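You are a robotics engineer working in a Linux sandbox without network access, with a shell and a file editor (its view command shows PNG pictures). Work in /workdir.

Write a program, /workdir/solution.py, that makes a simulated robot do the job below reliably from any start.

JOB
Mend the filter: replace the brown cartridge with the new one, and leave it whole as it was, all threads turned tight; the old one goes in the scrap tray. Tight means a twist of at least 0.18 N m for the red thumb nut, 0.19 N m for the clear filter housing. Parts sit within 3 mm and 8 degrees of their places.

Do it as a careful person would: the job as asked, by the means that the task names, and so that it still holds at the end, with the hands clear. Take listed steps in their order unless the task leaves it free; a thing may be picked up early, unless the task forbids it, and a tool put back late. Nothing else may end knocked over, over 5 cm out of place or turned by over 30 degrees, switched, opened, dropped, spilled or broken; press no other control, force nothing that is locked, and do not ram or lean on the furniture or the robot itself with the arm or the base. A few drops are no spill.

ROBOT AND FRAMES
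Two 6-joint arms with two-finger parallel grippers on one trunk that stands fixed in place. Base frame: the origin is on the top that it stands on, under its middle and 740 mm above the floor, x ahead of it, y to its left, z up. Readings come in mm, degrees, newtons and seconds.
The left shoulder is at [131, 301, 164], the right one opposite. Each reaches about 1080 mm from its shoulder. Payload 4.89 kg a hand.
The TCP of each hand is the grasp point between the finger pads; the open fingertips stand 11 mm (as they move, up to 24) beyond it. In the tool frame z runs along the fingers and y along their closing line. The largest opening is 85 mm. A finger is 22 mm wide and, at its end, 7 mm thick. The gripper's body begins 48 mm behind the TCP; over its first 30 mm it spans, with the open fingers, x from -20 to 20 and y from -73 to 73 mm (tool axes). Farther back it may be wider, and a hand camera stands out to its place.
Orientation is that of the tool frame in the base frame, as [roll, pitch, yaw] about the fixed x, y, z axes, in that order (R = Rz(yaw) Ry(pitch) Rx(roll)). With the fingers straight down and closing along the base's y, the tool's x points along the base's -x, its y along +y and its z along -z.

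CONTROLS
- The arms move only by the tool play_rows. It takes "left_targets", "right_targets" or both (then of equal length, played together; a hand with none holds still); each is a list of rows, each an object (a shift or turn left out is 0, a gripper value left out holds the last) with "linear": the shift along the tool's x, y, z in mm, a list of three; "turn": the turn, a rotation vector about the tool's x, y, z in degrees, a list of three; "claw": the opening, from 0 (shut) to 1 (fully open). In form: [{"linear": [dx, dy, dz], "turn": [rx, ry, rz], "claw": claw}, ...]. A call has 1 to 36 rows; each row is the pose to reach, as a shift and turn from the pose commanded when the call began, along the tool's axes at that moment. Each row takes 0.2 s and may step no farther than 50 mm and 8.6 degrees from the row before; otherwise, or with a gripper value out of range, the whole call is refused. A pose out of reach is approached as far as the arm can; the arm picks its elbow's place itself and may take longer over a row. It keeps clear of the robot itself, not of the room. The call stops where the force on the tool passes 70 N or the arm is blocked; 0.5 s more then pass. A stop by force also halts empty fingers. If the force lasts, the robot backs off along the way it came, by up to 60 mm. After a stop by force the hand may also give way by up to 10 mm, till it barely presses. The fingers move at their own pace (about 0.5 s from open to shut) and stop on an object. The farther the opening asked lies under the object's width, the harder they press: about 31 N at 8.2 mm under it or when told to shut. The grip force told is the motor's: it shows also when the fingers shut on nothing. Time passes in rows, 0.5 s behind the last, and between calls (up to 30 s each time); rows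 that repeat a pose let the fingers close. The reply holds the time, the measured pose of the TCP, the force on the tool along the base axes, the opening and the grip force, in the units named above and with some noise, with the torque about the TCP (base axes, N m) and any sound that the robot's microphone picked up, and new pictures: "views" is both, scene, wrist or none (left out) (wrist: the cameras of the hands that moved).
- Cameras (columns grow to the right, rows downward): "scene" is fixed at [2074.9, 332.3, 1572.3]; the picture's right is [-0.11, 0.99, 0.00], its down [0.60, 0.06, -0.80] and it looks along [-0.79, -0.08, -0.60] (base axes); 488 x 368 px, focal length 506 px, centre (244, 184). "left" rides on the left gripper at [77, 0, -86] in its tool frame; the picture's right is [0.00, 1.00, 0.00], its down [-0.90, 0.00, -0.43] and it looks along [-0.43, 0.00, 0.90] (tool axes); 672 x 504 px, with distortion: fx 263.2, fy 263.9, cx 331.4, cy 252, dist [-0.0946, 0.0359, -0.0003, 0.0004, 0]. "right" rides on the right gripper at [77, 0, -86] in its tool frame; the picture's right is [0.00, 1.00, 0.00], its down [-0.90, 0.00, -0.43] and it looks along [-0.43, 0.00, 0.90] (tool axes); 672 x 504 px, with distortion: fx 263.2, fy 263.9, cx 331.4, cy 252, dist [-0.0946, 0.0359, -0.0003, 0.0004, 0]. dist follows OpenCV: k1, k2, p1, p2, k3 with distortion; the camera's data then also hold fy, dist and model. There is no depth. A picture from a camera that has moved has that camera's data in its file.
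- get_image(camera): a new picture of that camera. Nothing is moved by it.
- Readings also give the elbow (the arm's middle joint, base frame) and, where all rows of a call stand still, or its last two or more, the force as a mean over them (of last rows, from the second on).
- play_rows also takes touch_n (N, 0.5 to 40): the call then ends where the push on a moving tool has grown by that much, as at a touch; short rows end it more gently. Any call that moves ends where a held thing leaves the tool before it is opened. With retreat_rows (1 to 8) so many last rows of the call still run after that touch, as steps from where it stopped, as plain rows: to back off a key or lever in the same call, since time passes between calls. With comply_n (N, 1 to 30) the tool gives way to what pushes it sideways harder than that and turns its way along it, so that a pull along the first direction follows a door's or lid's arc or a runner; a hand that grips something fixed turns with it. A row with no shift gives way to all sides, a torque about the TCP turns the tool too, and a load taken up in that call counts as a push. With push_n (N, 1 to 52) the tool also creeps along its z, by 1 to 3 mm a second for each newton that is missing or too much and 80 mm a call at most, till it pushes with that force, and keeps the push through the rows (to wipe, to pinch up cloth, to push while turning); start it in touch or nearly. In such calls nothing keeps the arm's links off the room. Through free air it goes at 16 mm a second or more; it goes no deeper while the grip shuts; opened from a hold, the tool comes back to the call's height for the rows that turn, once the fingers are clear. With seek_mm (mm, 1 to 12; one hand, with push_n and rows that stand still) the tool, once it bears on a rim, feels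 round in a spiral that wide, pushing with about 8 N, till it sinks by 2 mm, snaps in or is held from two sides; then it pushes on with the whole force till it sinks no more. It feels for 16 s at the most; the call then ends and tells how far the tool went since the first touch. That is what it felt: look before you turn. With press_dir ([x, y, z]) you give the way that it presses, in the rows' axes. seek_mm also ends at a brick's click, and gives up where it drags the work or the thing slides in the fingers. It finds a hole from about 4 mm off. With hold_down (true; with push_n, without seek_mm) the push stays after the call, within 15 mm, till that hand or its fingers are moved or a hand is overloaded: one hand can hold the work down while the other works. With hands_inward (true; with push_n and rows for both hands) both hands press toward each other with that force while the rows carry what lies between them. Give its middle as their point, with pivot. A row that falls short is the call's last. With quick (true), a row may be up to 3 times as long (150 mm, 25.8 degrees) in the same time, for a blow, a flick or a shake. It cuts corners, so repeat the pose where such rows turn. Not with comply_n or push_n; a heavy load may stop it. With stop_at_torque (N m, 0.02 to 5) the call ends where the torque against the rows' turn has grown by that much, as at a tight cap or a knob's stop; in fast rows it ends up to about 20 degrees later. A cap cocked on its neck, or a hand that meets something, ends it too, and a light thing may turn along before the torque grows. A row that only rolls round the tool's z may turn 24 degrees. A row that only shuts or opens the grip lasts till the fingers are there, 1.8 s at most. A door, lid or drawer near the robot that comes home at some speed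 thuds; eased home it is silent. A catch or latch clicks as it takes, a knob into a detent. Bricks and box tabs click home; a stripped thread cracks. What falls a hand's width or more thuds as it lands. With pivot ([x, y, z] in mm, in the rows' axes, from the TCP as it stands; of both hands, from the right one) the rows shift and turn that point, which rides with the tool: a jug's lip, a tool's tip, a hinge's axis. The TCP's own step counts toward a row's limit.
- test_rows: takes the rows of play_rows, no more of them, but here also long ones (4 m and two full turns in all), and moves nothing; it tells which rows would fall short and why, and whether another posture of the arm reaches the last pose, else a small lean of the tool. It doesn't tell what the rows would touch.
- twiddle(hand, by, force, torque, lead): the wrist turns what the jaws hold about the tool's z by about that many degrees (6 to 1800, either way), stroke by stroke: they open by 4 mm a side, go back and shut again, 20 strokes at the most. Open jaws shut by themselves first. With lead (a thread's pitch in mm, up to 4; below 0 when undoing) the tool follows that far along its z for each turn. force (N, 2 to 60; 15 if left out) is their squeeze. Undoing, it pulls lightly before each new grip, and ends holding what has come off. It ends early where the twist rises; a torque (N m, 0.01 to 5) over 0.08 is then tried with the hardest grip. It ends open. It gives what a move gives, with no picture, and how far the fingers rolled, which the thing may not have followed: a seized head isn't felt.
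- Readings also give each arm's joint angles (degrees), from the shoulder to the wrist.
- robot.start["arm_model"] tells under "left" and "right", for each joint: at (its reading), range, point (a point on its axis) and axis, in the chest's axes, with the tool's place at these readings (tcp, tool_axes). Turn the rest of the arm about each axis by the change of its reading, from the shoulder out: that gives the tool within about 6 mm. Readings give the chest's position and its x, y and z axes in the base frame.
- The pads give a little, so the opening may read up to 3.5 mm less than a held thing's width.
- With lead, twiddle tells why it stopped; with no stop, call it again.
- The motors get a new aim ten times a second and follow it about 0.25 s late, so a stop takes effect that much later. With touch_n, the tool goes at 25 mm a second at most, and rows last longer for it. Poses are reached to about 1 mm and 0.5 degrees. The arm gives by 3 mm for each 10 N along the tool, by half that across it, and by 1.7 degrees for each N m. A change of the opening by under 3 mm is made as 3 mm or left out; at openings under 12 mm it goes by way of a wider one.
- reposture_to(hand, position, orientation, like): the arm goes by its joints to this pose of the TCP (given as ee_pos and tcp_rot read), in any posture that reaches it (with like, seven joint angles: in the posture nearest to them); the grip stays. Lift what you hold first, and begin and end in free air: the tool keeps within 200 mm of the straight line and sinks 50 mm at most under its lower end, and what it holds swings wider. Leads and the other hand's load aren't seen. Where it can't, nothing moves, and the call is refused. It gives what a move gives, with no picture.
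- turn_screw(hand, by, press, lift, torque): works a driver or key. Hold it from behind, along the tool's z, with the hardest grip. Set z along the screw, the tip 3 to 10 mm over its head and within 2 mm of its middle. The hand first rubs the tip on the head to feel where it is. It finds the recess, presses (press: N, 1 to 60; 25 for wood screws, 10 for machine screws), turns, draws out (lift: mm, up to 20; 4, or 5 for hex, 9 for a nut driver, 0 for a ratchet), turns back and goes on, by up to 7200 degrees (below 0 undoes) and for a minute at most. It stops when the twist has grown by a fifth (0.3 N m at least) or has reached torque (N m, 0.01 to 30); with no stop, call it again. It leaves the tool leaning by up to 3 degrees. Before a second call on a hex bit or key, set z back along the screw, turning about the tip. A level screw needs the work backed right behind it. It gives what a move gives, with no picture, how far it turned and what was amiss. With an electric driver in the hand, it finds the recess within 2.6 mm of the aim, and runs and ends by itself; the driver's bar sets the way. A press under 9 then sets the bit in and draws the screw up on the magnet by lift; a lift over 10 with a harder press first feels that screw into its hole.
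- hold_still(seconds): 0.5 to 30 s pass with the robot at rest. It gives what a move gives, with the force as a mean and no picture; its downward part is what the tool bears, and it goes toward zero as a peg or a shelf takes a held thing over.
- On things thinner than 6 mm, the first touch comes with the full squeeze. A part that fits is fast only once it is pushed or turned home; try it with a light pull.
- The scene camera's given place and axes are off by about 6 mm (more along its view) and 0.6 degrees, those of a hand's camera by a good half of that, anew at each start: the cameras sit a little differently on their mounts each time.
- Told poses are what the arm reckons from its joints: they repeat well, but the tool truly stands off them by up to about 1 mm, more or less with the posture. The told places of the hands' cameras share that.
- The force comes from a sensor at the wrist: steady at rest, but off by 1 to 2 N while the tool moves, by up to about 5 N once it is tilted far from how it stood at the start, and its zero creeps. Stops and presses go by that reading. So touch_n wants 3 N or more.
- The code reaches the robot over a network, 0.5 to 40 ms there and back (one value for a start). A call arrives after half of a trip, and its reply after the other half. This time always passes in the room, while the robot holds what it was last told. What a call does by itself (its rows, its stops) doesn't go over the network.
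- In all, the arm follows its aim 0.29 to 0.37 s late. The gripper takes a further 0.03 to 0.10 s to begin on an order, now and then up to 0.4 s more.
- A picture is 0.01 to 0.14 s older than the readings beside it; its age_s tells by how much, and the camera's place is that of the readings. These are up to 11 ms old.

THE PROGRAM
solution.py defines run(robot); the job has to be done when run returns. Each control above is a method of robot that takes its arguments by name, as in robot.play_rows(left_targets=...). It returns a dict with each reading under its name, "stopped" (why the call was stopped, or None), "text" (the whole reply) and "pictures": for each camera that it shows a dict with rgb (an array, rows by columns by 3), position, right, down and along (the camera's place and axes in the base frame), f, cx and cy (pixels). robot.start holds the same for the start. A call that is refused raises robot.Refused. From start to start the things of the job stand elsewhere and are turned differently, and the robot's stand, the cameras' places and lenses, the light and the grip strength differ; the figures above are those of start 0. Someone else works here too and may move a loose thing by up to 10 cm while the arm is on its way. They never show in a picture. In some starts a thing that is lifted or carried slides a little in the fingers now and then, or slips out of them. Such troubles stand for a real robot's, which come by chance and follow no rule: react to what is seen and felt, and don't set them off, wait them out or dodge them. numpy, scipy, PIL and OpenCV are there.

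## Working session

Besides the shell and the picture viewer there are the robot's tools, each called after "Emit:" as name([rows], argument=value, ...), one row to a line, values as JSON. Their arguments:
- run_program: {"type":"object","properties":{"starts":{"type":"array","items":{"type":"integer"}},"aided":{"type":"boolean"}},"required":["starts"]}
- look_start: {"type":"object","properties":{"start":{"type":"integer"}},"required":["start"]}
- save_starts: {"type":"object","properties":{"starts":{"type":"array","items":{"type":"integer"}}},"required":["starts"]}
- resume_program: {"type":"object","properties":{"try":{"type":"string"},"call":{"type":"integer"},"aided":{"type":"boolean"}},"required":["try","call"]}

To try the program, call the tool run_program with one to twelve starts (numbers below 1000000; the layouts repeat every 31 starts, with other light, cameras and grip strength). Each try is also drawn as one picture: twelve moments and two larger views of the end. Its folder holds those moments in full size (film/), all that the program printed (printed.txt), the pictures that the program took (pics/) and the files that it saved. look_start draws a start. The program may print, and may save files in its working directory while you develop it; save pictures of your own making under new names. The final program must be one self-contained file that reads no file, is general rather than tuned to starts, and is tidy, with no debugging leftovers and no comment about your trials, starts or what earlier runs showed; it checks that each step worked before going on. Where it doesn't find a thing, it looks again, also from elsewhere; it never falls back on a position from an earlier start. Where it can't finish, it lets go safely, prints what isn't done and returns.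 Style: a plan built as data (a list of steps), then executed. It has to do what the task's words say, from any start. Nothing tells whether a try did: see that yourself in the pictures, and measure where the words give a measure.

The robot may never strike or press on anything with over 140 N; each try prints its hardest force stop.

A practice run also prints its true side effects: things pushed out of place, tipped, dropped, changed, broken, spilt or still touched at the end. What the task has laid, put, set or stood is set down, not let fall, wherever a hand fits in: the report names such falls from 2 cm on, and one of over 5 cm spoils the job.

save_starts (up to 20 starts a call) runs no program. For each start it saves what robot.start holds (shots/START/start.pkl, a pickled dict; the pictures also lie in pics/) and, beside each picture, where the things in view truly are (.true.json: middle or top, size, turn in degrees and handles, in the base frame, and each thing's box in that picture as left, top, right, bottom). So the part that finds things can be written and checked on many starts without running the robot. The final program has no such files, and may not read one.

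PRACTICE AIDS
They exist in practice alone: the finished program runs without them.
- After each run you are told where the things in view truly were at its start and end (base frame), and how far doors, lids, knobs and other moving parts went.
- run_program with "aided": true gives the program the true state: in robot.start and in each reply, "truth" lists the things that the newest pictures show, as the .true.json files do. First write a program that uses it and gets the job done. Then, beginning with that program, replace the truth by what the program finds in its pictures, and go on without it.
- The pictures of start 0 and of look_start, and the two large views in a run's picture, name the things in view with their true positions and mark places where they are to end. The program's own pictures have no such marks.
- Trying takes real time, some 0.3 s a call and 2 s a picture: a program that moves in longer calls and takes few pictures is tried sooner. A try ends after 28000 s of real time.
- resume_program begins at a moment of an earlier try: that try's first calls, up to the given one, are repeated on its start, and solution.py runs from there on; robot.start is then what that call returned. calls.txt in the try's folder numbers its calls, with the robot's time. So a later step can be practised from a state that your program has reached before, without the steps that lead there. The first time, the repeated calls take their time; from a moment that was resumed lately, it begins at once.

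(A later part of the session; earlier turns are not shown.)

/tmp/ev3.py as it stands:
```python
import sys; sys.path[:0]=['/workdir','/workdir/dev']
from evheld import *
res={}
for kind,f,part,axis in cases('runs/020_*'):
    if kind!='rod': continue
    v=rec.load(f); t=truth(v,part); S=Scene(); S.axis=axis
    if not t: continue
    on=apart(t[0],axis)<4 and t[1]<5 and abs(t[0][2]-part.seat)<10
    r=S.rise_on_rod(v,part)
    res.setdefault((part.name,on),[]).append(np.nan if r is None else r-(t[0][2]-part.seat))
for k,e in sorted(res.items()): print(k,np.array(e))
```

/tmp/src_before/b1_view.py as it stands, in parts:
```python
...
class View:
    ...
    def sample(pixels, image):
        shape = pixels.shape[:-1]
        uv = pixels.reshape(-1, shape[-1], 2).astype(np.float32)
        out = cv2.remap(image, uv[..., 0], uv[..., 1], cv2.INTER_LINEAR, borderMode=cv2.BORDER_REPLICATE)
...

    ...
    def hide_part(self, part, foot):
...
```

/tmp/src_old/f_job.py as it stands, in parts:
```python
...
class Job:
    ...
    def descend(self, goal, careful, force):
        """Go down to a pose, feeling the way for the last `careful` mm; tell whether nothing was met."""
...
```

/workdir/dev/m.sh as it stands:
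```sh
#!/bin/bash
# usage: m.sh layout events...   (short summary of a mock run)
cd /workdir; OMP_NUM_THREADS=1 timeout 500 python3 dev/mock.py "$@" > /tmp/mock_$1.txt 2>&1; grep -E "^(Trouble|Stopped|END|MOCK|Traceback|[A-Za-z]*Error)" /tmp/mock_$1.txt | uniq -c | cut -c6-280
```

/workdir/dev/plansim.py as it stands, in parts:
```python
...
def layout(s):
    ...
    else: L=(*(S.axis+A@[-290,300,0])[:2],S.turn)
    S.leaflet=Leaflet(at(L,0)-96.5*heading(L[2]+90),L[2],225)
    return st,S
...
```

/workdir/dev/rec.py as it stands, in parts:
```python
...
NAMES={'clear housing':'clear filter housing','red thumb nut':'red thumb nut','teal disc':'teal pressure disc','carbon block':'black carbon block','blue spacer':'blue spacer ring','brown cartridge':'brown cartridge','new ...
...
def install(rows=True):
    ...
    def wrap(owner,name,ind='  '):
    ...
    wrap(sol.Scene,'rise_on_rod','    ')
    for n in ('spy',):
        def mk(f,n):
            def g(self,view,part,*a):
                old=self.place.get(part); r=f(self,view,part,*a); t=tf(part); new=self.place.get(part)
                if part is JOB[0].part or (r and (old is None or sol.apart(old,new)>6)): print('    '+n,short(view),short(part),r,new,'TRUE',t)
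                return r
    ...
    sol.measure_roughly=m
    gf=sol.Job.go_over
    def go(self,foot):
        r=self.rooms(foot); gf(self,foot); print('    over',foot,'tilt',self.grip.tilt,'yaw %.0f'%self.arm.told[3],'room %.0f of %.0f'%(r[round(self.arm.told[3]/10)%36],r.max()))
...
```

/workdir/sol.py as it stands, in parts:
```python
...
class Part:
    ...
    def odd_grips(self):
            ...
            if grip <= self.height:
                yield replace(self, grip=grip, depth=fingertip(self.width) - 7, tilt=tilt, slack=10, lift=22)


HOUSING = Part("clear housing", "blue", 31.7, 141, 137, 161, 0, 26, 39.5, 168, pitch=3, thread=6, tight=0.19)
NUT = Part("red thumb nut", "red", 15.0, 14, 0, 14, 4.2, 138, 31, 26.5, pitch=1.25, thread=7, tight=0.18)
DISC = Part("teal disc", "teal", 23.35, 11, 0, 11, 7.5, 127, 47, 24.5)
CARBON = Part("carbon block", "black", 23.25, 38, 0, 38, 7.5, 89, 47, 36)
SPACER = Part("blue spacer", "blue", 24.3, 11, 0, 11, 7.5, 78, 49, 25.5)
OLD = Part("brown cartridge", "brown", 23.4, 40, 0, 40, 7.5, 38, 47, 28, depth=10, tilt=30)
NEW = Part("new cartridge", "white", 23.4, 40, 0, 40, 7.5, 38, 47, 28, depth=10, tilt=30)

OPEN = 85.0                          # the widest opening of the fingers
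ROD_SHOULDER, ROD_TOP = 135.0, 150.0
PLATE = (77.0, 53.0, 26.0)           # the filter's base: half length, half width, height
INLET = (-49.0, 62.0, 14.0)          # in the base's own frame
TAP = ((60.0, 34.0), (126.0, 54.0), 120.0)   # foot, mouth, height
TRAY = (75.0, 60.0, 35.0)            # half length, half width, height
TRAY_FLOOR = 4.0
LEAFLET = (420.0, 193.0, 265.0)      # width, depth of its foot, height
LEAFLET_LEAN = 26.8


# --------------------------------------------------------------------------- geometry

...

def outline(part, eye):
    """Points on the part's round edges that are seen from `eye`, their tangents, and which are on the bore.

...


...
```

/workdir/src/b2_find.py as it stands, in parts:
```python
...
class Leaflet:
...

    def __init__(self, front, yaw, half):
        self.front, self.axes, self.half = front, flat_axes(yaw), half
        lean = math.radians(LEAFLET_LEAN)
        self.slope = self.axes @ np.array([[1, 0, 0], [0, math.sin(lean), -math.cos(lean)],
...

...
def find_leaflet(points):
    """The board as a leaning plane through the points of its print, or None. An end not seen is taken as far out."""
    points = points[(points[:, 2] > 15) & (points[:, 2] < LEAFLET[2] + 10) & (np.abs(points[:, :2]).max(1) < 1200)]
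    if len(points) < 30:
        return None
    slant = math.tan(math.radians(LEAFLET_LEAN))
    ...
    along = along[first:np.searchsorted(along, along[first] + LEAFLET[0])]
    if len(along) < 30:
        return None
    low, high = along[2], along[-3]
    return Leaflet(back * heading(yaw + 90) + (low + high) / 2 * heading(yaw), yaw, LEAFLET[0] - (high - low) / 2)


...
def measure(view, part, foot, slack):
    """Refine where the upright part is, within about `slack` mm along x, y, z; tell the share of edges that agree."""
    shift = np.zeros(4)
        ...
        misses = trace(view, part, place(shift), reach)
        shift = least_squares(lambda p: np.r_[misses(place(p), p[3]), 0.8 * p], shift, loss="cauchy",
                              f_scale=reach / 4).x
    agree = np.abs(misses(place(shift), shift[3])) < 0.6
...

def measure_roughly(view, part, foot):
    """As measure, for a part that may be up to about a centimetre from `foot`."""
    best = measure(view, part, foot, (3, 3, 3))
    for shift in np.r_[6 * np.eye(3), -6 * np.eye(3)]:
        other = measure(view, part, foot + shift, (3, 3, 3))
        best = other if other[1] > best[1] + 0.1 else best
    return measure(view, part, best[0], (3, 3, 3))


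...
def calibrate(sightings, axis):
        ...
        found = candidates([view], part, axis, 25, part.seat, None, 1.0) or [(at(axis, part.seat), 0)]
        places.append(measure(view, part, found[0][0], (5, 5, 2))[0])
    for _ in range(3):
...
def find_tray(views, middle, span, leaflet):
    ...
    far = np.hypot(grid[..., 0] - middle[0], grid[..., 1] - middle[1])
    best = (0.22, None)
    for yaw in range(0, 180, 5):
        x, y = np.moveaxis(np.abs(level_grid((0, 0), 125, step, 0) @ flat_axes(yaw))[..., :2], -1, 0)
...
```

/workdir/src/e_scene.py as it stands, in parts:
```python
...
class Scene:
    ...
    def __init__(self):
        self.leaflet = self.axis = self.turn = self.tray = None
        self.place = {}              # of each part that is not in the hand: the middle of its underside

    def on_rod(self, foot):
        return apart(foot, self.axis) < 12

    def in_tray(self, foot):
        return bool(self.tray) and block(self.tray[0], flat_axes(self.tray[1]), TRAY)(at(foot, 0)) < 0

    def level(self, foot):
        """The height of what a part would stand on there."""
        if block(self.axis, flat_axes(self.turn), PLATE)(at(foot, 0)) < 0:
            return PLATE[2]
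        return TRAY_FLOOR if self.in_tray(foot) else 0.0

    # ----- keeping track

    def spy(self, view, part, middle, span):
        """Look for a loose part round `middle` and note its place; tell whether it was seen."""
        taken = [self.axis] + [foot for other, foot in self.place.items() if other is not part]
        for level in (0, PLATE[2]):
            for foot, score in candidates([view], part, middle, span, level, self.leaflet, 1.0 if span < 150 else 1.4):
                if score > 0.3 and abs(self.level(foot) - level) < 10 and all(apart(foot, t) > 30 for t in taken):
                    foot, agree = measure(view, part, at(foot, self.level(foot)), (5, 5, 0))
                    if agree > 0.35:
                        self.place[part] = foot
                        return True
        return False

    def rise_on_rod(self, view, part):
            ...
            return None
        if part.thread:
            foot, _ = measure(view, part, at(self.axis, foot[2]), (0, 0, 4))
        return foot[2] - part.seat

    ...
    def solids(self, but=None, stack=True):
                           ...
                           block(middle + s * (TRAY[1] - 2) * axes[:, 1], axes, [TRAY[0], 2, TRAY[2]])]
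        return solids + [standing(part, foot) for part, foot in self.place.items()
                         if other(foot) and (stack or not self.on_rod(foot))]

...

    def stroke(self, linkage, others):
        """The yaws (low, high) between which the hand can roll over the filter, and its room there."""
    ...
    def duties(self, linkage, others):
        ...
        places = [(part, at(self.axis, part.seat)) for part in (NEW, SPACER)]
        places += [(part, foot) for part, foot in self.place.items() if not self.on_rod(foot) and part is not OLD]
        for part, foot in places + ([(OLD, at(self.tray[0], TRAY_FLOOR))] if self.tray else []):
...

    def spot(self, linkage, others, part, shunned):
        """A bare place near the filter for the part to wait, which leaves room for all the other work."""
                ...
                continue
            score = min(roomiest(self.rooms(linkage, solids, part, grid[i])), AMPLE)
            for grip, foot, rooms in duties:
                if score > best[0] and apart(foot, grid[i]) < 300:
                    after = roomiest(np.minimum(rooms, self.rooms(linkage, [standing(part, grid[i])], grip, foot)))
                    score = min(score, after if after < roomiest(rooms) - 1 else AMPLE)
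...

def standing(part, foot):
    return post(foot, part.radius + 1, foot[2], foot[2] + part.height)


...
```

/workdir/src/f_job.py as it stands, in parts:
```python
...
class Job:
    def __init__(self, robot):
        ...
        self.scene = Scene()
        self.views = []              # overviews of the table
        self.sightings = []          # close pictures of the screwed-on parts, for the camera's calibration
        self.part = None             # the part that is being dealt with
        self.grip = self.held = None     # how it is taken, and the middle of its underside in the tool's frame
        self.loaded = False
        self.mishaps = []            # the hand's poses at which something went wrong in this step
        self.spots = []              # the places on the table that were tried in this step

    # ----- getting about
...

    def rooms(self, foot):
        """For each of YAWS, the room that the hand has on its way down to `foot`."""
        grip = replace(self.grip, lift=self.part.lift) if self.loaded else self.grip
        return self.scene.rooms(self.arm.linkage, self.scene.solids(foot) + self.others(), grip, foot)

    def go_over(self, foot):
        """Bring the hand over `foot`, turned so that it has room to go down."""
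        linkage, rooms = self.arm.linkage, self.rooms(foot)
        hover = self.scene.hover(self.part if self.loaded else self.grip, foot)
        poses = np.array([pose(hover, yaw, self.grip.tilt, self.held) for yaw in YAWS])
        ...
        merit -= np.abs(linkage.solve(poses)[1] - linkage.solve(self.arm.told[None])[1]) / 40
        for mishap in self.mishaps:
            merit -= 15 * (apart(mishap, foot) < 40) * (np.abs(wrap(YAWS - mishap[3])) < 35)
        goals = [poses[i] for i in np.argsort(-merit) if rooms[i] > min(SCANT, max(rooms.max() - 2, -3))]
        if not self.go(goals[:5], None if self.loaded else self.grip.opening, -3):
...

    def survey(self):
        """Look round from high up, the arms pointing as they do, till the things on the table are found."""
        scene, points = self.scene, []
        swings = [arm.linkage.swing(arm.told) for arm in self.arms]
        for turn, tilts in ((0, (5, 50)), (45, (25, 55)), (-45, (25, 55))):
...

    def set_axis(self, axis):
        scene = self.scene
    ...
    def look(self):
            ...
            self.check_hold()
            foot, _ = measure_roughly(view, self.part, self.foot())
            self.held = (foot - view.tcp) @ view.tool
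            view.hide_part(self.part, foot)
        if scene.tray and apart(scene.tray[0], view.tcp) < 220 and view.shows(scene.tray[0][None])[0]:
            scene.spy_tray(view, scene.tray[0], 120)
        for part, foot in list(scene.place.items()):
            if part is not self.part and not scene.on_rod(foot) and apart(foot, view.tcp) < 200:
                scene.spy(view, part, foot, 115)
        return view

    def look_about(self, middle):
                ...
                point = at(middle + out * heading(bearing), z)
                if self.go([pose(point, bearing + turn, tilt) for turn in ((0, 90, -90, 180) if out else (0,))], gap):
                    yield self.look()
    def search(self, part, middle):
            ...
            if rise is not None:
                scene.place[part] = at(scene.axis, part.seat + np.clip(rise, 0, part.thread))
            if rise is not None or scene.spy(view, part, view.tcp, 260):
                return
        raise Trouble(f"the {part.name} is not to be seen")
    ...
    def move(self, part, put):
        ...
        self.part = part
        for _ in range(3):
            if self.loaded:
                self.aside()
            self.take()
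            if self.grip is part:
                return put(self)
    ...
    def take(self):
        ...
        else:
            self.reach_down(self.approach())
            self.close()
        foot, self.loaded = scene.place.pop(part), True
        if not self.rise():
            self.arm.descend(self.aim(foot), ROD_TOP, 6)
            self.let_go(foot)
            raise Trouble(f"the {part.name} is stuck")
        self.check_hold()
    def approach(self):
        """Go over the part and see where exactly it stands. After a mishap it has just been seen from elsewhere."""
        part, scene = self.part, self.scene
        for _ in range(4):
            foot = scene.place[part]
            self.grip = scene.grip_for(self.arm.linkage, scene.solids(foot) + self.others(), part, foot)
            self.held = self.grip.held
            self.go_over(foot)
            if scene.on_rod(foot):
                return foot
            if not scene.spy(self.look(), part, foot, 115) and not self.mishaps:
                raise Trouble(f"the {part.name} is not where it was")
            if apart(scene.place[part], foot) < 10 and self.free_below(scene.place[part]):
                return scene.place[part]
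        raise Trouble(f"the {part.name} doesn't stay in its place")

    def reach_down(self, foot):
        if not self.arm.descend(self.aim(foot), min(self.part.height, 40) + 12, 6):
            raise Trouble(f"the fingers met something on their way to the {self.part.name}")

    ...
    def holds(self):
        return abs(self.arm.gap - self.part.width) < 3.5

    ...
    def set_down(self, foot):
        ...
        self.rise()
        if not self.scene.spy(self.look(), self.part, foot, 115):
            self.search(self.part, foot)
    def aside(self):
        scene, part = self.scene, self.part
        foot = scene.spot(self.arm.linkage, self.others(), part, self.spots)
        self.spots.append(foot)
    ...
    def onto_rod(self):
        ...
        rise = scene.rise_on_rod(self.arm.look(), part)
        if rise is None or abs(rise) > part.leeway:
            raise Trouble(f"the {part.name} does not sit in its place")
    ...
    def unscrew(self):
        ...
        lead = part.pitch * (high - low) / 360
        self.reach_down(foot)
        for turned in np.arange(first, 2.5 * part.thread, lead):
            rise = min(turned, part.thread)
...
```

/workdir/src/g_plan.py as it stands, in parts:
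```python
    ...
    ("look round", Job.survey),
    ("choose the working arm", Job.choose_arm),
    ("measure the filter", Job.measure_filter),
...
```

View /workdir/dev/z.png

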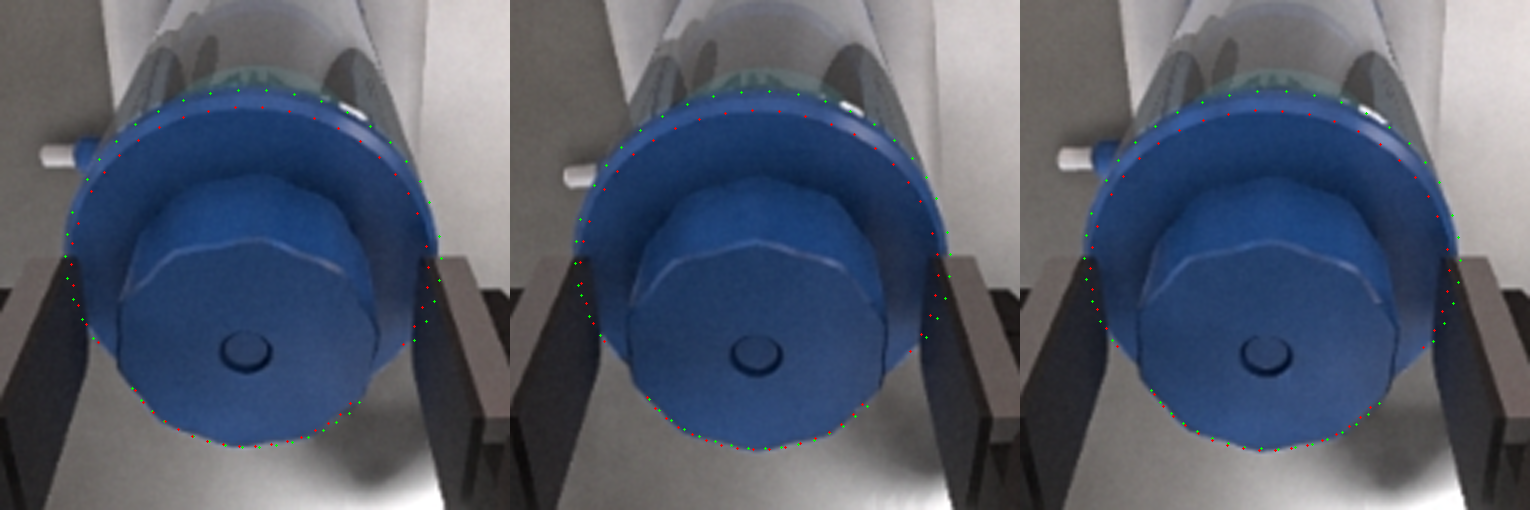

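```bash
cd /workdir; cat > dev/ed.py <<'E'
def sub(f,a,b):
    f='/workdir/src/'+f; s=open(f).read(); assert s.count(a)==1,(f,a,s.count(a)); open(f,'w').write(s.replace(a,b))
E
python3 - <<'E'
import sys; sys.path.insert(0,'dev')
from ed import sub
f='b2_find.py'
sub(f,'''within about `slack` mm along x, y, z; tell''','''within `slack` mm along x, y, z; tell''')
sub(f,'''shift, loss="cauchy",
                              f_scale=reach / 4).x''','''shift, loss="cauchy",
                              f_scale=reach / 4, bounds=([-1, -1, -1, -5], [1, 1, 1, 5])).x''')
sub(f,'''    """As measure, for a part that may be up to about a centimetre from `foot`."""
    best = measure(view, part, foot, (3, 3, 3))
    for shift in np.r_[6 * np.eye(3), -6 * np.eye(3)]:
        other = measure(view, part, foot + shift, (3, 3, 3))
        best = other if other[1] > best[1] + 0.1 else best
    return measure(view, part, best[0], (3, 3, 3))
''','''    """As measure, for a part that may be a centimetre higher or lower than `foot` or, less likely, beside it."""
    best = measure(view, part, foot, (1.5, 1.5, 4))
    tries = [(z * UP, (1.5, 1.5, 4)) for z in (-5, 5, -10)] + [(6 * heading(a), (6, 6, 3)) for a in (0, 90, 180, 270)]
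    for shift, slack in tries:
        other = measure(view, part, foot + shift, slack)
        best = other if other[1] > best[1] + 0.1 else best
    return best
''')
sub(f,"found[0][0], (5, 5, 2))","found[0][0], (8, 8, 6))")
sub(f,"    best = (0.22, None)\n","    best = (0.12 if span < 200 else 0.22, None)\n")
sub(f,'''    def __init__(self, front, yaw, half):
        self.front, self.axes, self.half = front, flat_axes(yaw), half
''','''    def __init__(self, front, yaw, half, sure):
        self.front, self.axes, self.half, self.sure = front, flat_axes(yaw), half, sure
''')
sub(f,'''    points = points[(points[:, 2] > 15) & (points[:, 2] < LEAFLET[2] + 10) & (np.abs(points[:, :2]).max(1) < 1200)]
    if len(points) < 30:
''','''    points = np.reshape(points, (-1, 3))
    points = points[(points[:, 2] > 40) & (points[:, 2] < LEAFLET[2] + 10) & (np.abs(points[:, :2]).max(1) < 1200)]
    points = points[np.unique(points // 30, axis=0, return_index=True)[1]]
    if len(points) < 14:
''')
sub(f,'''    if len(along) < 30:
        return None
    low, high = along[2], along[-3]
    return Leaflet(back * heading(yaw + 90) + (low + high) / 2 * heading(yaw), yaw, LEAFLET[0] - (high - low) / 2)
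''','''    if len(along) < 14:
        return None
    low, high = along[1], along[-2]
    front = back * heading(yaw + 90) + (low + high) / 2 * heading(yaw)
    return Leaflet(front, yaw, LEAFLET[0] - (high - low) / 2, len(along) > 40 and high - low > 0.85 * LEAFLET[0])
''')
f='e_scene.py'
sub(f,'''        if part.thread:
            foot, _ = measure(view, part, at(self.axis, foot[2]), (0, 0, 4))
        return''','''        if part.thread:
            foot, _ = measure(view, part, at(self.axis, foot[2]), (0, 0, 5))
        return''')
sub(f,"at(foot, self.level(foot)), (5, 5, 0))","at(foot, self.level(foot)), (6, 6, 0))")
f='f_job.py'
sub(f,'''        self.views = []              # overviews of the table
''','''        self.views = []              # overviews of the table
        self.points = []             # points in space that they show
''')
sub(f,'''    def survey(self):
        """Look round from high up, the arms pointing as they do, till the things on the table are found."""
        scene, points = self.scene, []
''','''    def scan(self, arm, poses):
        """Take pictures from poses close together, and fit the leaflet anew to all that is not the robot itself."""
        views = []
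        for p in poses:
            arm.follow([p])
            views.append(arm.look())
        points, robot = textured_points(views), TRUNK + [s for a in self.arms for s in a.linkage.solids(a.told)]
        self.points += list(points[np.min([solid(points) for solid in robot], 0) > 10])
        self.views += views[::2]
        self.scene.leaflet = find_leaflet(self.points)

    def survey(self):
        """Look round from high up, the arms pointing as they do, till the things on the table are found."""
        scene = self.scene
''')
sub(f,'''                        views = []
                        for p in poses:
                            arm.follow([p])
                            views.append(arm.look())
                        points += list(textured_points(views))
                        self.views += views[::2]
            scene.leaflet = find_leaflet(np.reshape(points, (-1, 3)))
''','''                        self.scan(arm, poses)
''')
sub(f,'''    def set_axis(self, axis):''','''    def measure_leaflet(self):
        """A leaflet that was seen only in part is looked at again, from in front of it."""
        scene = self.scene
        for self.arm, self.idle in itertools.islice(itertools.permutations(self.arms), 2):
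            home = self.arm.told
            for bearing, out in itertools.product((0, -30, 30), (400, 520)):
                if not scene.leaflet or scene.leaflet.sure:
                    break
                yaw = math.degrees(math.atan2(*scene.leaflet.axes[1::-1, 1])) + bearing
                poses = np.array([pose(scene.leaflet.front - out * heading(yaw) + side * heading(yaw + 90) + z * UP, yaw, 55)
                                  for side, z in ((0, 450), (40, 450), (20, 490))])
                if self.arm.linkage.room(poses, scene.solids() + self.others(), hand_balls(OPEN)).min() > AMPLE and self.go(poses[:1]):
                    self.scan(self.arm, self.arm.told + poses - poses[0])
                    break
            self.go([home])

    def set_axis(self, axis):''')
sub(f,'''                if self.go([pose(point, bearing + turn, tilt) for turn in ((0, 90, -90, 180) if out else (0,))], gap):''',
'''                if self.go([pose(point, bearing + turn, tilt) for turn in ((180, 90, -90, 0) if out else (0,))], gap):''')
sub(f,'''        for _ in range(4):
            foot = at(scene.tray[0], TRAY_FLOOR)
            self.go_over(foot)
            if not scene.spy_tray(self.look(), foot, 130):
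''','''        for attempt in range(4):
            foot = at(scene.tray[0], TRAY_FLOOR)
            self.go_over(foot)
            if not scene.spy_tray(self.look(), foot, 130) and not attempt:
''')
sub('g_plan.py','''    ("choose the working''','''    ("measure the leaflet", Job.measure_leaflet),
    ("choose the working''')
E
sed -i 's/L\[2\],225)/L[2],225,True)/; s/LEAF={/LEAF={16:(-262,-22,39),/' dev/plansim.py; python3 dev/build.py; OMP_NUM_THREADS=1 python3 /tmp/r247.py | head -5; (OMP_NUM_THREADS=1 python3 /tmp/ev3.py > /tmp/ev3.txt 2>&1 &); sed -i 's/r=\[(nominal,0),.*$/r=[(nominal,0),measure_roughly(v,part,nominal)]/; s/(.nominal.,.tight.,.xy tight.,.loose.)/("nominal","rough")/' dev/evheld.py; OMP_NUM_THREADS=1 python3 dev/evheld.py | grep -v nominal; cat /tmp/ev3.txt
```

```text
[np.float64(331.73786336837406), np.float64(371.8545831624978), np.float64(332.11439679794626), np.float64(236.44310064491114), np.float64(250.9853129725675), np.float64(236.56882356321958), np.float64(235.6262063904979), np.float64(200.66461609680908), np.float64(180.59077761284308), np.float64(180.94369185731216), np.float64(201.5260537758225)]
[230.9  99.3   0. ] [ 4.2 -1.2  3.2 -0.   0.   0. ] 0.3299488347169379
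503 (array([231.3,  98.8,  26. ]), np.float64(0.6702127659574468)) 0.9919461144341363 -0.4288372130020264 (array([230.9,  99.3,  25.6]), np.float64(0.6382978723404256))
576 (array([231.2,  98.9,  26.2]), np.float64(0.6808510638297872)) 0.9997776879204644 -0.10203746698960003 (array([230.9,  99.3,  25.9]), np.float64(0.6413043478260869))
647 (array([231.1,  99.1,  26.1]), np.float64(0.6842105263157895)) 0.9845367007785373 -0.07028387767402933 (array([230.9,  99.3,  25.9]), np.float64(0.6595744680851063))
clear housing 19
    rough     mean [-0.1  0.1 -0.2] sd [0.6 0.4 0.5] max [1.3 0.8 1.3] agree 0.52 min 0.45
red thumb nut 19
    rough     mean [-0.5 -0.  -0.4] sd [0.4 0.3 0.4] max [1.3 0.6 1.2] agree 0.68 min 0.66
teal disc 19
    rough     mean [-0.3  0.1 -0.3] sd [0.4 0.2 0.5] max [1.  0.6 1.1] agree 0.60 min 0.45
carbon block 77
    rough     mean [-0.1  0.  -1.1] sd [0.9 0.5 2.1] max [ 1.9  1.2 14.4] agree 0.49 min 0.35
blue spacer 20
    rough     mean [-0.1  0.1 -0.1] sd [0.3 0.4 0.5] max [0.6 0.7 0.9] agree 0.65 min 0.54
brown cartridge 11
    rough     mean [0.2 0.  0.1] sd [0.5 0.2 0.5] max [1.  0.4 1. ] agree 0.48 min 0.41
new cartridge 11
    rough     mean [ 0.3  0.1 -0.6] sd [0.6 0.3 1.2] max [1.3 0.4 2.9] agree 0.44 min 0.38
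('blue spacer', np.True_) [-0.1 -0.7 -0.2 -0.4 -0.2 -0.2 -0.9 -0.5 -0.4 -0.8]
('carbon block', np.True_) [0.5 0.4 0.5 4.  0.7 0.3 1.2 0.3 0.3 0.7 0.1 4.  0.4]
('clear housing', np.True_) [-0.9 -0.8 -0.7 -1.2 -1.3 -1.6 -1.  -0.3 -1.3]
('new cartridge', np.True_) [ 0.2  1.   1.3 -0.6 -0.2 -1.6 -0.6 -1.3 -0.3 -0.9]
('red thumb nut', np.True_) [-0.2  0.4  0.4 -0.1  0.1 -0.5 -0.5  0.3 -0.1]
('teal disc', np.True_) [ 0.  -0.1 -0.1 -0.3 -0.6 -0.8 -0.6 -0.1 -0.5]
```

```bash
cd /workdir; python3 - <<'E'
import pickle,numpy as np
np.set_printoptions(precision=2,suppress=True)
for o in pickle.load(open('/tmp/evheld.pkl','rb')):
    if np.abs(o[2][1][:3]).max()>3.2: print(o[1],o[2][1],o[4])
E
dev/m.sh 16; grep -E -A3 "look round" /tmp/mock_16.txt | cut -c1-150
```

```text
runs/020_start105/v051.pkl [  0.01   0.29 -14.39   0.54] 89.0
runs/020_start99/v032.pkl [-0.83  0.3  -3.47  0.56] 71.0
 1 END ['16'] t 622 pics 53 cpu 156 least room [20.2, 44, [85.0, -85.0, 250.0, 40.0, 25.0]] rise [-0.11, -0.07] [[0, 0, 26], [0, 0, 138], [0, 0, 127], [0, 0, 89], [0, 0, 78], [182, 280, 4], [0, 0, 38]]
Done: look round
Done: measure the leaflet
    arrange -> (-21.47,([ 388.7 -424.8  608.   155.1    0. ],[ 374.1 -516.6  608.   138.8    0. ],[ 334.5 -600.7  608.   122.5    0. ],[ 272.9 -670.3 
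    arrange -> (-22.13,([269.7 167.  608.  153.7   0. ],[348.1 261.8 608.  175.3   0. ],[386.1 378.8 608.  196.9   0. ],[378.5 501.5 608.  218.4   0. 
```

```bash
cd /workdir; python3 - <<'E'
import sys; sys.path.insert(0,'dev')
from ed import sub
f='0_head.py'
sub(f,'''                yield replace(self, grip=grip, depth=fingertip(self.width) - 7, tilt=tilt, slack=10, lift=22)
''','''                yield replace(self, grip=grip, depth=fingertip(self.width) - 7, tilt=tilt, slack=10, lift=22)

    def righting_grips(self, middle, yaw):
        """For the part on its side, top toward `yaw`: grips with which the hand can stand it up, and their poses."""
        if self.bore:
            ways = itertools.product((yaw, yaw + 180), [(0.6 * self.height, self.width)], (60, 45, -45))
        else:
            holds = [(h, HOUSING_TUBE) for h in (95, 70, 120)] + [(self.height - 10, self.width)]
            ways = itertools.product([yaw], holds, (60, 75, 90, -60, -75))
        for top, (grip, width), tilt in ways:
            lift = max(self.lift, self.height - grip + 35)
            yield (replace(self, grip=grip, width=width, depth=11, tilt=tilt, slack=16, lift=lift),
                   pose(middle + (grip - self.height / 2) * heading(top), top + 180 * (tilt < 0),
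                        tilt - math.copysign(90, tilt), (0, 0, 11)))

    def shifting_grips(self, middle, yaw):
        """For a short part on its side: grips with which it can only be moved as it lies, and their poses."""
        lump = replace(self, radius=math.hypot(self.radius, self.height / 2), face=2 * self.radius,
                       height=2 * self.radius, grip=self.radius, depth=14, slack=12)
        for turn, tilt in itertools.product(range(0, 360, 90) if self.bore else (), (0, 20, -20)):
            yield (replace(lump, width=self.height if turn % 180 else self.width, tilt=tilt),
                   pose(middle, yaw + turn, tilt, (0, 0, lump.depth)))
''')
sub(f,'''OPEN = 85.0 ''','''HOUSING_TUBE = 60.0
OPEN = 85.0 ''')
f='b2_find.py'
sub(f,'''def outline(part, eye):''','''def side_evidence(view, part, middles, yaw, edges, fits):
    """For each of `middles`, how well the picture's edges and colours show the part on its side, top toward `yaw`."""
    axis, eye = heading(yaw), view.eye - middles
    toward, half, score = unit(eye - np.outer(eye @ axis, axis)), part.height / 2, np.zeros(len(middles))

    def skin(chosen, z, radius, degrees, side=1):
        near, around = toward[chosen, None], np.radians(degrees)[..., None]
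        return (middles[chosen, None] + np.reshape(z, (-1, 1)) * axis
                + radius * (np.cos(around) * near * side + np.sin(around) * np.cross(axis, near)))

    colour = view.sample(view.pixels(skin(slice(None), half - 10, part.width / 2, [-45, 0, 45])), fits).mean(1)
    chosen = colour > 0.5
    if chosen.any():
        flanks = [skin(chosen, np.linspace(0.12, 0.88, 7) * part.face - half, min(part.radius, HOUSING_TUBE / 2), a)
                  for a in (-90, 90)]
        ends = [skin(chosen, z, radius, np.linspace(-60, 60, 7), np.sign(z * (z - eye[chosen] @ axis))[:, None, None])
                for z, radius in ((-half, part.radius), (half, part.width / 2))]
        pixels = view.pixels(np.stack(flanks + ends, 1))
        x, y = np.moveaxis(unit(np.gradient(pixels, axis=2)), -1, 0)
        sides = (view.sample(pixels, edges) * np.stack([y * y - x * x, -2 * x * y], -1)).sum(-1).mean(-1)
        score[chosen] = (sides.mean(1) + sides.min(1)) / 2
    return score


def fallen(view, part, middles):
    """Where among `middles` the part may lie on its side, the likeliest first: (evidence, middle, yaw)."""
    fits, found = view.likeness(part.colour) * view.clear, []
    edges = np.stack(edge_field(view.colour), -1) * view.clear[..., None]
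    blurred, step = 1.4 * cv2.GaussianBlur(edges, (0, 0), 1.5), 10 if part.bore else 4
    yaws = np.arange(0, 180 if part.bore else 360, step)
    scores = np.array([side_evidence(view, part, middles, yaw, blurred, fits) for yaw in yaws])
    while scores.max() > 0.2 and len(found) < 6:
        turn, spot = np.unravel_index(scores.argmax(), scores.shape)
        near = level_grid(middles[spot], 4, 1, middles[spot, 2]).reshape(-1, 3)
        tries = [(side_evidence(view, part, near, yaw, edges, fits), yaw) for yaw in yaws[turn] + step * np.linspace(-1, 1, 9)]
        score, yaw = max(tries, key=lambda t: t[0].max())
        found.append((score.max(), near[score.argmax()], yaw))
        scores[np.ix_(np.abs(wrap(yaws - yaw)) < 30, np.linalg.norm(middles - middles[spot], axis=1) < 15)] = 0
    return sorted(found, key=lambda f: -f[0])


def outline(part, eye):''')
E
python3 dev/build.py; cat > dev/evlie.py <<'E'
import sys,time,glob; sys.path[:0]=['/workdir','/workdir/dev']
import rec, sol
from sol import *
P=getattr(sol,sys.argv[1])
for f in sys.argv[2:]:
    v=rec.load(f); t=[t for t in v.truth if t['name']==rec.NAMES[P.name]]; t0=time.time()
    g=level_grid(v.tcp,260,3,P.radius).reshape(-1,3); g=g[v.shows(g)]
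    r=fallen(v,P,g); print(f[-12:],t and (t[0]['centre'],t[0]['tilt'],t[0]['yaw']),*['%.2f %s %.0f;'%(a,b[:2],c) for a,b,c in r[:3]],'%.1fs'%(time.time()-t0))
E
OMP_NUM_THREADS=1 python3 dev/evlie.py HOUSING runs/020_start108/v06[0-9].pkl runs/020_start108/v07[0-2].pkl; for p in NEW CARBON OLD; do OMP_NUM_THREADS=1 python3 dev/evlie.py $p runs/020_start108/v0{36,40,62,65}.pkl; done
```

```text
108/v060.pkl ([-10.0, 201.0, 81.0], 0, 110.0) 1.8s
108/v061.pkl ([-10.0, 201.0, 81.0], 0, 110.0) 0.36 [193.1  94.3] 178; 0.31 [-20.9 276.3] 275; 0.24 [-10.9 203.3] 101; 3.8s
108/v062.pkl ([79.0, 213.0, 33.0], 90, 98.0) 0.78 [ 80.1 215.2] 9; 0.53 [ 75.1 214.2] 187; 0.40 [ 82.1 202.2] 25; 3.0s
108/v063.pkl ([79.0, 213.0, 33.0], 90, 98.0) 0.30 [ 79.7 213.7] 186; 0.22 [ 30.7 156.7] 103; 2.8s
108/v064.pkl ([79.0, 213.0, 33.0], 90, 98.0) 2.8s
108/v065.pkl ([79.0, 213.0, 33.0], 90, 98.0) 0.79 [ 79.2 213.5] 8; 0.60 [ 69.2 211.5] 187; 0.53 [ 69.2 208.5] 5; 3.5s
108/v066.pkl ([79.0, 213.0, 33.0], 90, 98.0) 0.88 [ 79.6 213.3] 9; 0.71 [ 76.6 208.3] 181; 0.44 [ 78.6 197.3] 189; 3.2s
108/v067.pkl ([79.0, 213.0, 33.0], 90, 98.0) 0.43 [335.7 311.9] 47; 0.27 [158.7 155.9] 89; 0.25 [ 77.7 212.9] 6; 3.5s
108/v068.pkl ([79.0, 213.0, 33.0], 90, 98.0) 2.3s
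108/v069.pkl ([79.0, 213.0, 33.0], 90, 98.0) 0.80 [ 80.5 215.6] 7; 0.47 [ 76.5 207.6] 201; 0.43 [ 75.5 215.6] 188; 2.4s
108/v070.pkl ([79.0, 213.0, 33.0], 90, 98.0) 0.29 [ 79.7 214.4] 185; 0.22 [ 19.7 158.4] 94; 2.3s
108/v071.pkl ([79.0, 213.0, 33.0], 90, 98.0) 2.0s
108/v072.pkl ([79.0, 213.0, 33.0], 90, 98.0) 0.82 [ 77.3 212.7] 7; 0.59 [ 67.3 209.7] 189; 0.51 [ 66.3 213.7] 12; 2.9s
108/v036.pkl ([229.0, 220.0, 19.0], 0, 170.0) 0.31 [164.9  61.6] 55; 0.22 [206.9 125.6] 92; 0.21 [205.9 120.6] 10; 1.4s
108/v040.pkl ([229.0, 220.0, 19.0], 0, 170.0) 0.34 [  -1.7 -143.5] 172; 0.31 [   9.3 -142.5] 40; 0.31 [   7.3 -142.5] 78; 0.5s
108/v036.pkl ([165.0, -104.0, 24.0], 0, -19.0) 0.36 [ 165.9 -104.4] 28; 0.32 [ 165.9 -103.4] 170; 0.32 [ 162.9 -103.4] 78; 0.6s
108/v040.pkl ([165.0, -104.0, 24.0], 0, -19.0) 0.3s
108/v062.pkl ([165.0, -104.0, 24.0], 0, -19.0) 0.5s
108/v065.pkl ([165.0, -104.0, 24.0], 0, -19.0) 0.4sTraceback (most recent call last):
  File "/workdir/dev/evlie.py", line 8, in <module>
    r=fallen(v,P,g); print(f[-12:],t and (t[0]['centre'],t[0]['tilt'],t[0]['yaw']),*['%.2f %s %.0f;'%(a,b[:2],c) for a,b,c in r[:3]],'%.1fs'%(time.time()-t0))
  File "/workdir/sol.py", line 406, in fallen
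    scores = np.array([side_evidence(view, part, middles, yaw, blurred, fits) for yaw in yaws])
                       ~~~~~~~~~~~~~^^^^^^^^^^^^^^^^^^^^^^^^^^^^^^^^^^^^^^^^^
  File "/workdir/sol.py", line 395, in side_evidence
    sides = (view.sample(pixels, edges) * np.stack([y * y - x * x, -2 * x * y], -1)).sum(-1).mean(-1)
             ~~~~~~~~~~~^^^^^^^^^^^^^^^
  File "/workdir/sol.py", line 206, in sample
    out = cv2.remap(image, uv[..., 0], uv[..., 1], cv2.INTER_LINEAR, borderMode=cv2.BORDER_REPLICATE)
cv2.error: OpenCV(4.12.0) /io/opencv/modules/imgproc/src/imgwarp.cpp:1713: error: (-215:Assertion failed) dst.cols < SHRT_MAX && dst.rows < SHRT_MAX && src.cols < SHRT_MAX && src.rows < SHRT_MAX in function 'remap'

Traceback (most recent call last):
  File "/workdir/dev/evlie.py", line 8, in <module>
    r=fallen(v,P,g); print(f[-12:],t and (t[0]['centre'],t[0]['tilt'],t[0]['yaw']),*['%.2f %s %.0f;'%(a,b[:2],c) for a,b,c in r[:3]],'%.1fs'%(time.time()-t0))
  File "/workdir/sol.py", line 406, in fallen
    scores = np.array([side_evidence(view, part, middles, yaw, blurred, fits) for yaw in yaws])
                       ~~~~~~~~~~~~~^^^^^^^^^^^^^^^^^^^^^^^^^^^^^^^^^^^^^^^^^
  File "/workdir/sol.py", line 395, in side_evidence
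    sides = (view.sample(pixels, edges) * np.stack([y * y - x * x, -2 * x * y], -1)).sum(-1).mean(-1)
             ~~~~~~~~~~~^^^^^^^^^^^^^^^
  File "/workdir/sol.py", line 206, in sample
    out = cv2.remap(image, uv[..., 0], uv[..., 1], cv2.INTER_LINEAR, borderMode=cv2.BORDER_REPLICATE)
cv2.error: OpenCV(4.12.0) /io/opencv/modules/imgproc/src/imgwarp.cpp:1713: error: (-215:Assertion failed) dst.cols < SHRT_MAX && dst.rows < SHRT_MAX && src.cols < SHRT_MAX && src.rows < SHRT_MAX in function 'remap'
```

```bash
cd /workdir; python3 - <<'E'
import sys; sys.path.insert(0,'dev')
from ed import sub
sub('b1_view.py',"uv = pixels.reshape(-1, shape[-1], 2).astype(np.float32)","uv = pixels.reshape(len(pixels), -1, 2).astype(np.float32)")
f='e_scene.py'
sub(f,'''the middle of its underside

''','''the middle of its underside
        self.lying = {}              # of each part that has toppled: the way that its top points

''')
sub(f,'''    def spy(self, view, part, middle, span):
        """Look for a loose part round `middle` and note its place; tell whether it was seen."""
        taken = [self.axis] + [foot for other, foot in self.place.items() if other is not part]
        for level in (0, PLATE[2]):
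            for foot, score in candidates([view], part, middle, span, level, self.leaflet, 1.0 if span < 150 else 1.4):
                if score > 0.3 and abs(self.level(foot) - level) < 10 and all(apart(foot, t) > 30 for t in taken):
                    foot, agree = measure(view, part, at(foot, self.level(foot)), (6, 6, 0))
                    if agree > 0.35:
                        self.place[part] = foot
                        return True
        return False
''','''    def vacant(self, foot, part):
        """Tell whether the part could stand or lie at `foot`."""
        taken = [self.axis] + [place for other, place in self.place.items() if other is not part]
        return abs(self.level(foot) - foot[2]) < 10 and all(apart(foot, place) > 30 for place in taken)

    def spy(self, view, part, middle, span):
        """Look for a loose part that stands round `middle` and note its place; tell whether it was seen."""
        for level in (0, PLATE[2]):
            for foot, score in candidates([view], part, middle, span, level, self.leaflet, 1.0 if span < 150 else 1.4):
                if score > 0.3 and self.vacant(foot, part):
                    foot, agree = measure(view, part, at(foot, self.level(foot)), (6, 6, 0))
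                    if agree > 0.35:
                        self.place[part] = foot
                        self.lying.pop(part, None)
                        return True
        return False

    def spy_lying(self, view, part, middle, span):
        """As spy, for a part that lies on its side."""
        if part.height < part.radius:
            return False
        feet = level_grid(middle, span, 3, 0).reshape(-1, 3)
        feet[:, 2] = self.level(feet)
        feet = feet[view.shows(feet) & ~(self.leaflet.hides(view.eye, feet) if self.leaflet else np.False_)]
        for score, centre, yaw in fallen(view, part, feet + part.radius * UP):
            if score > 0.6 and self.vacant(centre - part.radius * UP, part):
                self.place[part], self.lying[part] = centre - part.radius * UP, yaw
                return True
        return False
''')
sub(f,'''    def in_tray(self, foot):
        return bool(self.tray) and block(self.tray[0], flat_axes(self.tray[1]), TRAY)(at(foot, 0)) < 0

    def level(self, foot):
        """The height of what a part would stand on there."""
        if block(self.axis, flat_axes(self.turn), PLATE)(at(foot, 0)) < 0:
            return PLATE[2]
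        return TRAY_FLOOR if self.in_tray(foot) else 0.0
''','''    def in_tray(self, feet):
        return bool(self.tray) and block(self.tray[0], flat_axes(self.tray[1]), TRAY)(feet * [1, 1, 0]) < 0

    def level(self, feet):
        """The height of what a part would stand on there."""
        on_plate = block(self.axis, flat_axes(self.turn), PLATE)(feet * [1, 1, 0]) < 0
        return np.maximum(PLATE[2] * on_plate, TRAY_FLOOR * self.in_tray(feet))
''')
sub(f,'''        return solids + [standing(part, foot) for part, foot in self.place.items()
''','''        return solids + [body(part, foot, self.lying.get(part)) for part, foot in self.place.items()
''')
sub(f,"self.rooms(linkage, [standing(part, grid[i])], grip, foot)","self.rooms(linkage, [body(part, grid[i])], grip, foot)")
sub(f,'''def standing(part, foot):
    return post(foot, part.radius + 1, foot[2], foot[2] + part.height)
''','''def body(part, foot, lying=None):
    if lying is None:
        return post(foot, part.radius + 1, foot[2], foot[2] + part.height)
    return block(foot + part.radius * UP, flat_axes(lying), [part.height / 2, part.radius, part.radius])
''')
sub(f,'''    def stroke(self, linkage, others):''','''    def side_grips(self, linkage, solids, part):
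        """Yield the merit, the grip and the hand's pose for each way to take a part that lies on its side."""
        middle, yaw = self.place[part] + part.radius * UP, self.lying[part]
        for grips, bonus in ((part.righting_grips(middle, yaw), AMPLE), (part.shifting_grips(middle, yaw), 0)):
            for rank, (grip, goal) in enumerate(grips):
                way = between(goal, raised(goal, grip.lift), 15, 8)
                room = linkage.room(way, solids, hand_balls(grip.opening)).min()
                if room > -3:
                    yield min(room, AMPLE) - rank / 2 + bonus * (room > 2), grip, goal

    def stroke(self, linkage, others):''')
sub(f,'''for part, foot in self.place.items() if not self.on_rod(foot) and part is not OLD]''','''for part, foot in self.place.items()
                   if not self.on_rod(foot) and part is not OLD and part not in self.lying]''')
sub(f,'''    def spot(self, linkage, others, part, shunned):''','''    def spot(self, linkage, others, part, grip_now, shunned):''')
sub(f,'''            score = min(roomiest(self.rooms(linkage, solids, part, grid[i])), AMPLE)
''','''            score = min(AMPLE, *(roomiest(self.rooms(linkage, solids, g, grid[i])) for g in {part, grip_now}))
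''')
f='f_job.py'
sub(f,'''    def rooms(self, foot):
        """For each of YAWS, the room that the hand has on its way down to `foot`."""
        grip = replace(self.grip, lift=self.part.lift) if self.loaded else self.grip
        return self.scene.rooms(self.arm.linkage, self.scene.solids(foot) + self.others(), grip, foot)
''','''    def working_grip(self):
        """The grip as it counts for the way down to a place: a load comes from no lower than usual."""
        return replace(self.grip, lift=max(self.grip.lift, self.part.lift)) if self.loaded else self.grip

    def rooms(self, foot):
        """For each of YAWS, the room that the hand has on its way down to `foot`."""
        return self.scene.rooms(self.arm.linkage, self.scene.solids(foot) + self.others(), self.working_grip(), foot)
''')
sub(f,"hover = self.scene.hover(self.part if self.loaded else self.grip, foot)","hover = self.scene.hover(self.working_grip(), foot)")
sub(f,'''        for mishap in self.mishaps:
            merit -= 15 * (apart(mishap, foot) < 40) * (np.abs(wrap(YAWS - mishap[3])) < 35)
''','''        merit -= self.distrust(foot, YAWS)
''')
sub(f,'''    def go_over(self, foot):''','''    def distrust(self, point, yaws):
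        """What counts against turning the hand so at a place where that has gone wrong before."""
        return sum(15 * (apart(p, point) < 40) * (np.abs(wrap(yaws - p[3])) < 35) for p in self.mishaps)

    def go_over(self, foot):''')
sub(f,'''            foot, _ = measure_roughly(view, self.part, self.foot())
            self.held = (foot - view.tcp) @ view.tool
            view.hide_part(self.part, foot)
''','''            if self.grip is self.part:
                self.held = (measure_roughly(view, self.part, self.foot())[0] - view.tcp) @ view.tool
            view.hide_part(self.grip, self.foot())
''')
sub(f,'''            if part is not self.part and not scene.on_rod(foot) and apart(foot, view.tcp) < 200:
                scene.spy(view, part, foot, 115)
        return view
''','''            if part not in (self.part, *scene.lying) and not scene.on_rod(foot) and apart(foot, view.tcp) < 200:
                scene.spy(view, part, foot, 115)
        return view

    def spy(self, view, part, middle, span):
        """Look for a loose part, standing or toppled, and note its place; tell whether it was seen."""
        ways = (self.scene.spy, self.scene.spy_lying)
        return any(way(view, part, middle, span) for way in ways[::-1 if part in self.scene.lying else 1])
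''')
sub(f,'''                scene.place[part] = at(scene.axis, part.seat + np.clip(rise, 0, part.thread))
            if rise is not None or scene.spy(view, part, view.tcp, 260):''','''                scene.place[part] = at(scene.axis, part.seat + np.clip(rise, 0, part.thread))
                scene.lying.pop(part, None)
            if rise is not None or self.spy(view, part, view.tcp, 260):''')
sub(f,'''        for _ in range(3):
            if self.loaded:
                self.aside()
            self.take()
''','''        for _ in range(5):
            if self.loaded:
                self.aside()
            if put is Job.into_tray and self.scene.in_tray(self.scene.place[part]):
                return None
            self.take()
''')
sub(f,'''            self.reach_down(self.approach())
            self.close()
        foot, self.loaded = scene.place.pop(part), True
        if not self.rise():
            self.arm.descend(self.aim(foot), ROD_TOP, 6)
''','''            self.reach_down(self.approach())
            self.close()
        foot, start, self.loaded = scene.place.pop(part), self.arm.told, True
        scene.lying.pop(part, None)
        if not self.rise():
            self.arm.descend(start, ROD_TOP, 6)
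''')
sub(f,'''        """Go over the part and see where exactly it stands. After a mishap it has just been seen from elsewhere."""
        part, scene = self.part, self.scene
        for _ in range(4):
            foot = scene.place[part]
            self.grip = scene.grip_for(self.arm.linkage, scene.solids(foot) + self.others(), part, foot)
            self.held = self.grip.held
            self.go_over(foot)
            if scene.on_rod(foot):
                return foot
            if not scene.spy(self.look(), part, foot, 115) and not self.mishaps:
                raise Trouble(f"the {part.name} is not where it was")
            if apart(scene.place[part], foot) < 10 and self.free_below(scene.place[part]):
                return scene.place[part]
        raise Trouble(f"the {part.name} doesn't stay in its place")

    def reach_down(self, foot):
        if not self.arm.descend(self.aim(foot), min(self.part.height, 40) + 12, 6):
''','''        """Go over the part, see where exactly it is, and give the pose that grips it."""
        part, scene = self.part, self.scene
        for _ in range(5):
            foot = scene.place[part]
            goal = self.over_lying(foot) if part in scene.lying else self.over_standing(foot)
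            if goal is not None:
                return goal
        raise Trouble(f"the {part.name} doesn't stay in its place")

    def still_at(self, foot):
        """Look at the part again. After a mishap it may be hidden from here, having just been seen from elsewhere."""
        if not self.spy(self.look(), self.part, foot, 115) and not self.mishaps:
            raise Trouble(f"the {self.part.name} is not where it was")
        return apart(self.scene.place[self.part], foot) < 10

    def over_standing(self, foot):
        part, scene = self.part, self.scene
        self.grip = scene.grip_for(self.arm.linkage, scene.solids(foot) + self.others(), part, foot)
        self.held = self.grip.held
        self.go_over(foot)
        if scene.on_rod(foot) or self.still_at(foot) and part not in scene.lying and self.free_below(scene.place[part]):
            return self.aim(scene.place[part])
        return None

    def over_lying(self, foot):
        part, scene, arm = self.part, self.scene, self.arm
        ways = lambda: scene.side_grips(arm.linkage, scene.solids(foot) + self.others(), part)
        for _, grip, goal in sorted(ways(), key=lambda way: self.distrust(foot, way[2][3]) - way[0])[:8]:
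            if self.go([raised(goal, grip.lift)], grip.opening, -3):
                break
        else:
            raise Trouble(f"the hand has no room to pick up the toppled {part.name}")
        self.grip, self.held = grip, grip.held
        if self.still_at(foot) and part in scene.lying:
            for _, other, goal in ways():
                turn = wrap(goal[3] - arm.told[3])
                if other == grip and abs(turn) < 15:
                    return np.r_[goal[:3], arm.told[3] + turn, goal[4]]
        return None

    def reach_down(self, goal):
        if not self.arm.descend(goal, min(self.part.height, 45) + 12, 6):
''')
sub(f,"        self.reach_down(foot)\n        for turned","        self.reach_down(self.aim(foot))\n        for turned")
sub(f,"abs(self.arm.gap - self.part.width) < 3.5","abs(self.arm.gap - self.grip.width) < 3.5")
sub(f,"if not self.scene.spy(self.look(), self.part, foot, 115):","if not self.spy(self.look(), self.part, foot, 115):")
sub(f,"scene.spot(self.arm.linkage, self.others(), part, self.spots)","scene.spot(self.arm.linkage, self.others(), part, self.working_grip(), self.spots)")
sub(f,"if rise is None or abs(rise) > part.leeway:","if rise is None or rise > part.leeway:")
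E
python3 - <<'E'
s=open('/workdir/dev/rec.py').read()
s=s.replace("for n in ('spy',):","for n in ('spy','spy_lying'):").replace("r,new,'TRUE',t)","r,new,self.lying.get(part,''),'TRUE',t)")
s=s.replace("    gf=sol.Job.go_over\n","""    ol=sol.Job.over_lying
    def o2(self,foot):
        r=ol(self,foot); g=self.grip; print('    over_lying',foot,'grip %.0f w %.0f tilt %.0f r %.0f'%(g.grip,g.width,g.tilt,g.radius),self.arm.told,'->',r); return r
    sol.Job.over_lying=o2
    fl=sol.fallen
    def f2(*a):
        r=fl(*a); print('      fallen',*['%.2f %s %.0f;'%(a,b,c) for a,b,c in r[:3]]); return r
    sol.fallen=f2
    ml=sol.Job.scan
    def sc(self,*a):
        ml(self,*a); L=self.scene.leaflet; t=TRUE.get('leaflet'); print('    leaflet',L and (L.front+96.5*L.axes[:,1],'%.0f'%np.degrees(np.arctan2(*L.axes[1::-1,0])),'%.0f'%L.half,bool(L.sure)),'TRUE',t and (t['centre'],t['yaw']))
    sol.Job.scan=sc
    gf=sol.Job.go_over
""")
open('/workdir/dev/rec.py','w').write(s)
E
python3 dev/build.py; (dev/m.sh 3 drop:HOUSING:150:lie drop:NEW:30:lie > /tmp/a.txt &) ; dev/m.sh 4 drop:CARBON:150:lie drop:OLD:150:lie; sleep 20; cat /tmp/a.txt
```

```text
 1 MOCK drop carbon block [ 149.  -116.    23.2]
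 1 Trouble: what the hand held slipped out of it.
 1 MOCK drop brown cartridge [ 193.3 -124.7   23.4]
 1 Trouble: what the hand held slipped out of it.
 6 Trouble: the carbon block does not go onto the rod.
 1 Stopped: it did not work in 6 attempts.
 1 END ['4', 'drop:CARBON:150:lie', 'drop:OLD:150:lie'] t 704 pics 102 cpu 256 least room [3.7, 301, [159.0, -112.0, 33.0, -160.0, -30.0]] rise [] [[-120, 140, 0], [140, -60, 0], [60, 160, 0], [40, -260, 38], [0, 0, 78], [-80, -280, 44], [0, 0, 38]]
 1 MOCK drop clear housing [192.9  94.   31.7]
 1 Trouble: what the hand held slipped out of it.
 1 MOCK drop new cartridge [337.6 -80.7  23.4]
 1 Trouble: what the hand held slipped out of it.
 1 END ['3', 'drop:HOUSING:150:lie', 'drop:NEW:30:lie'] t 702 pics 63 cpu 150 least room [-0.4, 118, [341.0, 148.0, 41.0, -160.0, 30.0]] rise [-0.11, -0.07] [[0, 0, 26], [0, 0, 138], [0, 0, 127], [0, 0, 89], [0, 0, 78], [265, 192, 4], [0, 0, 38]]
```

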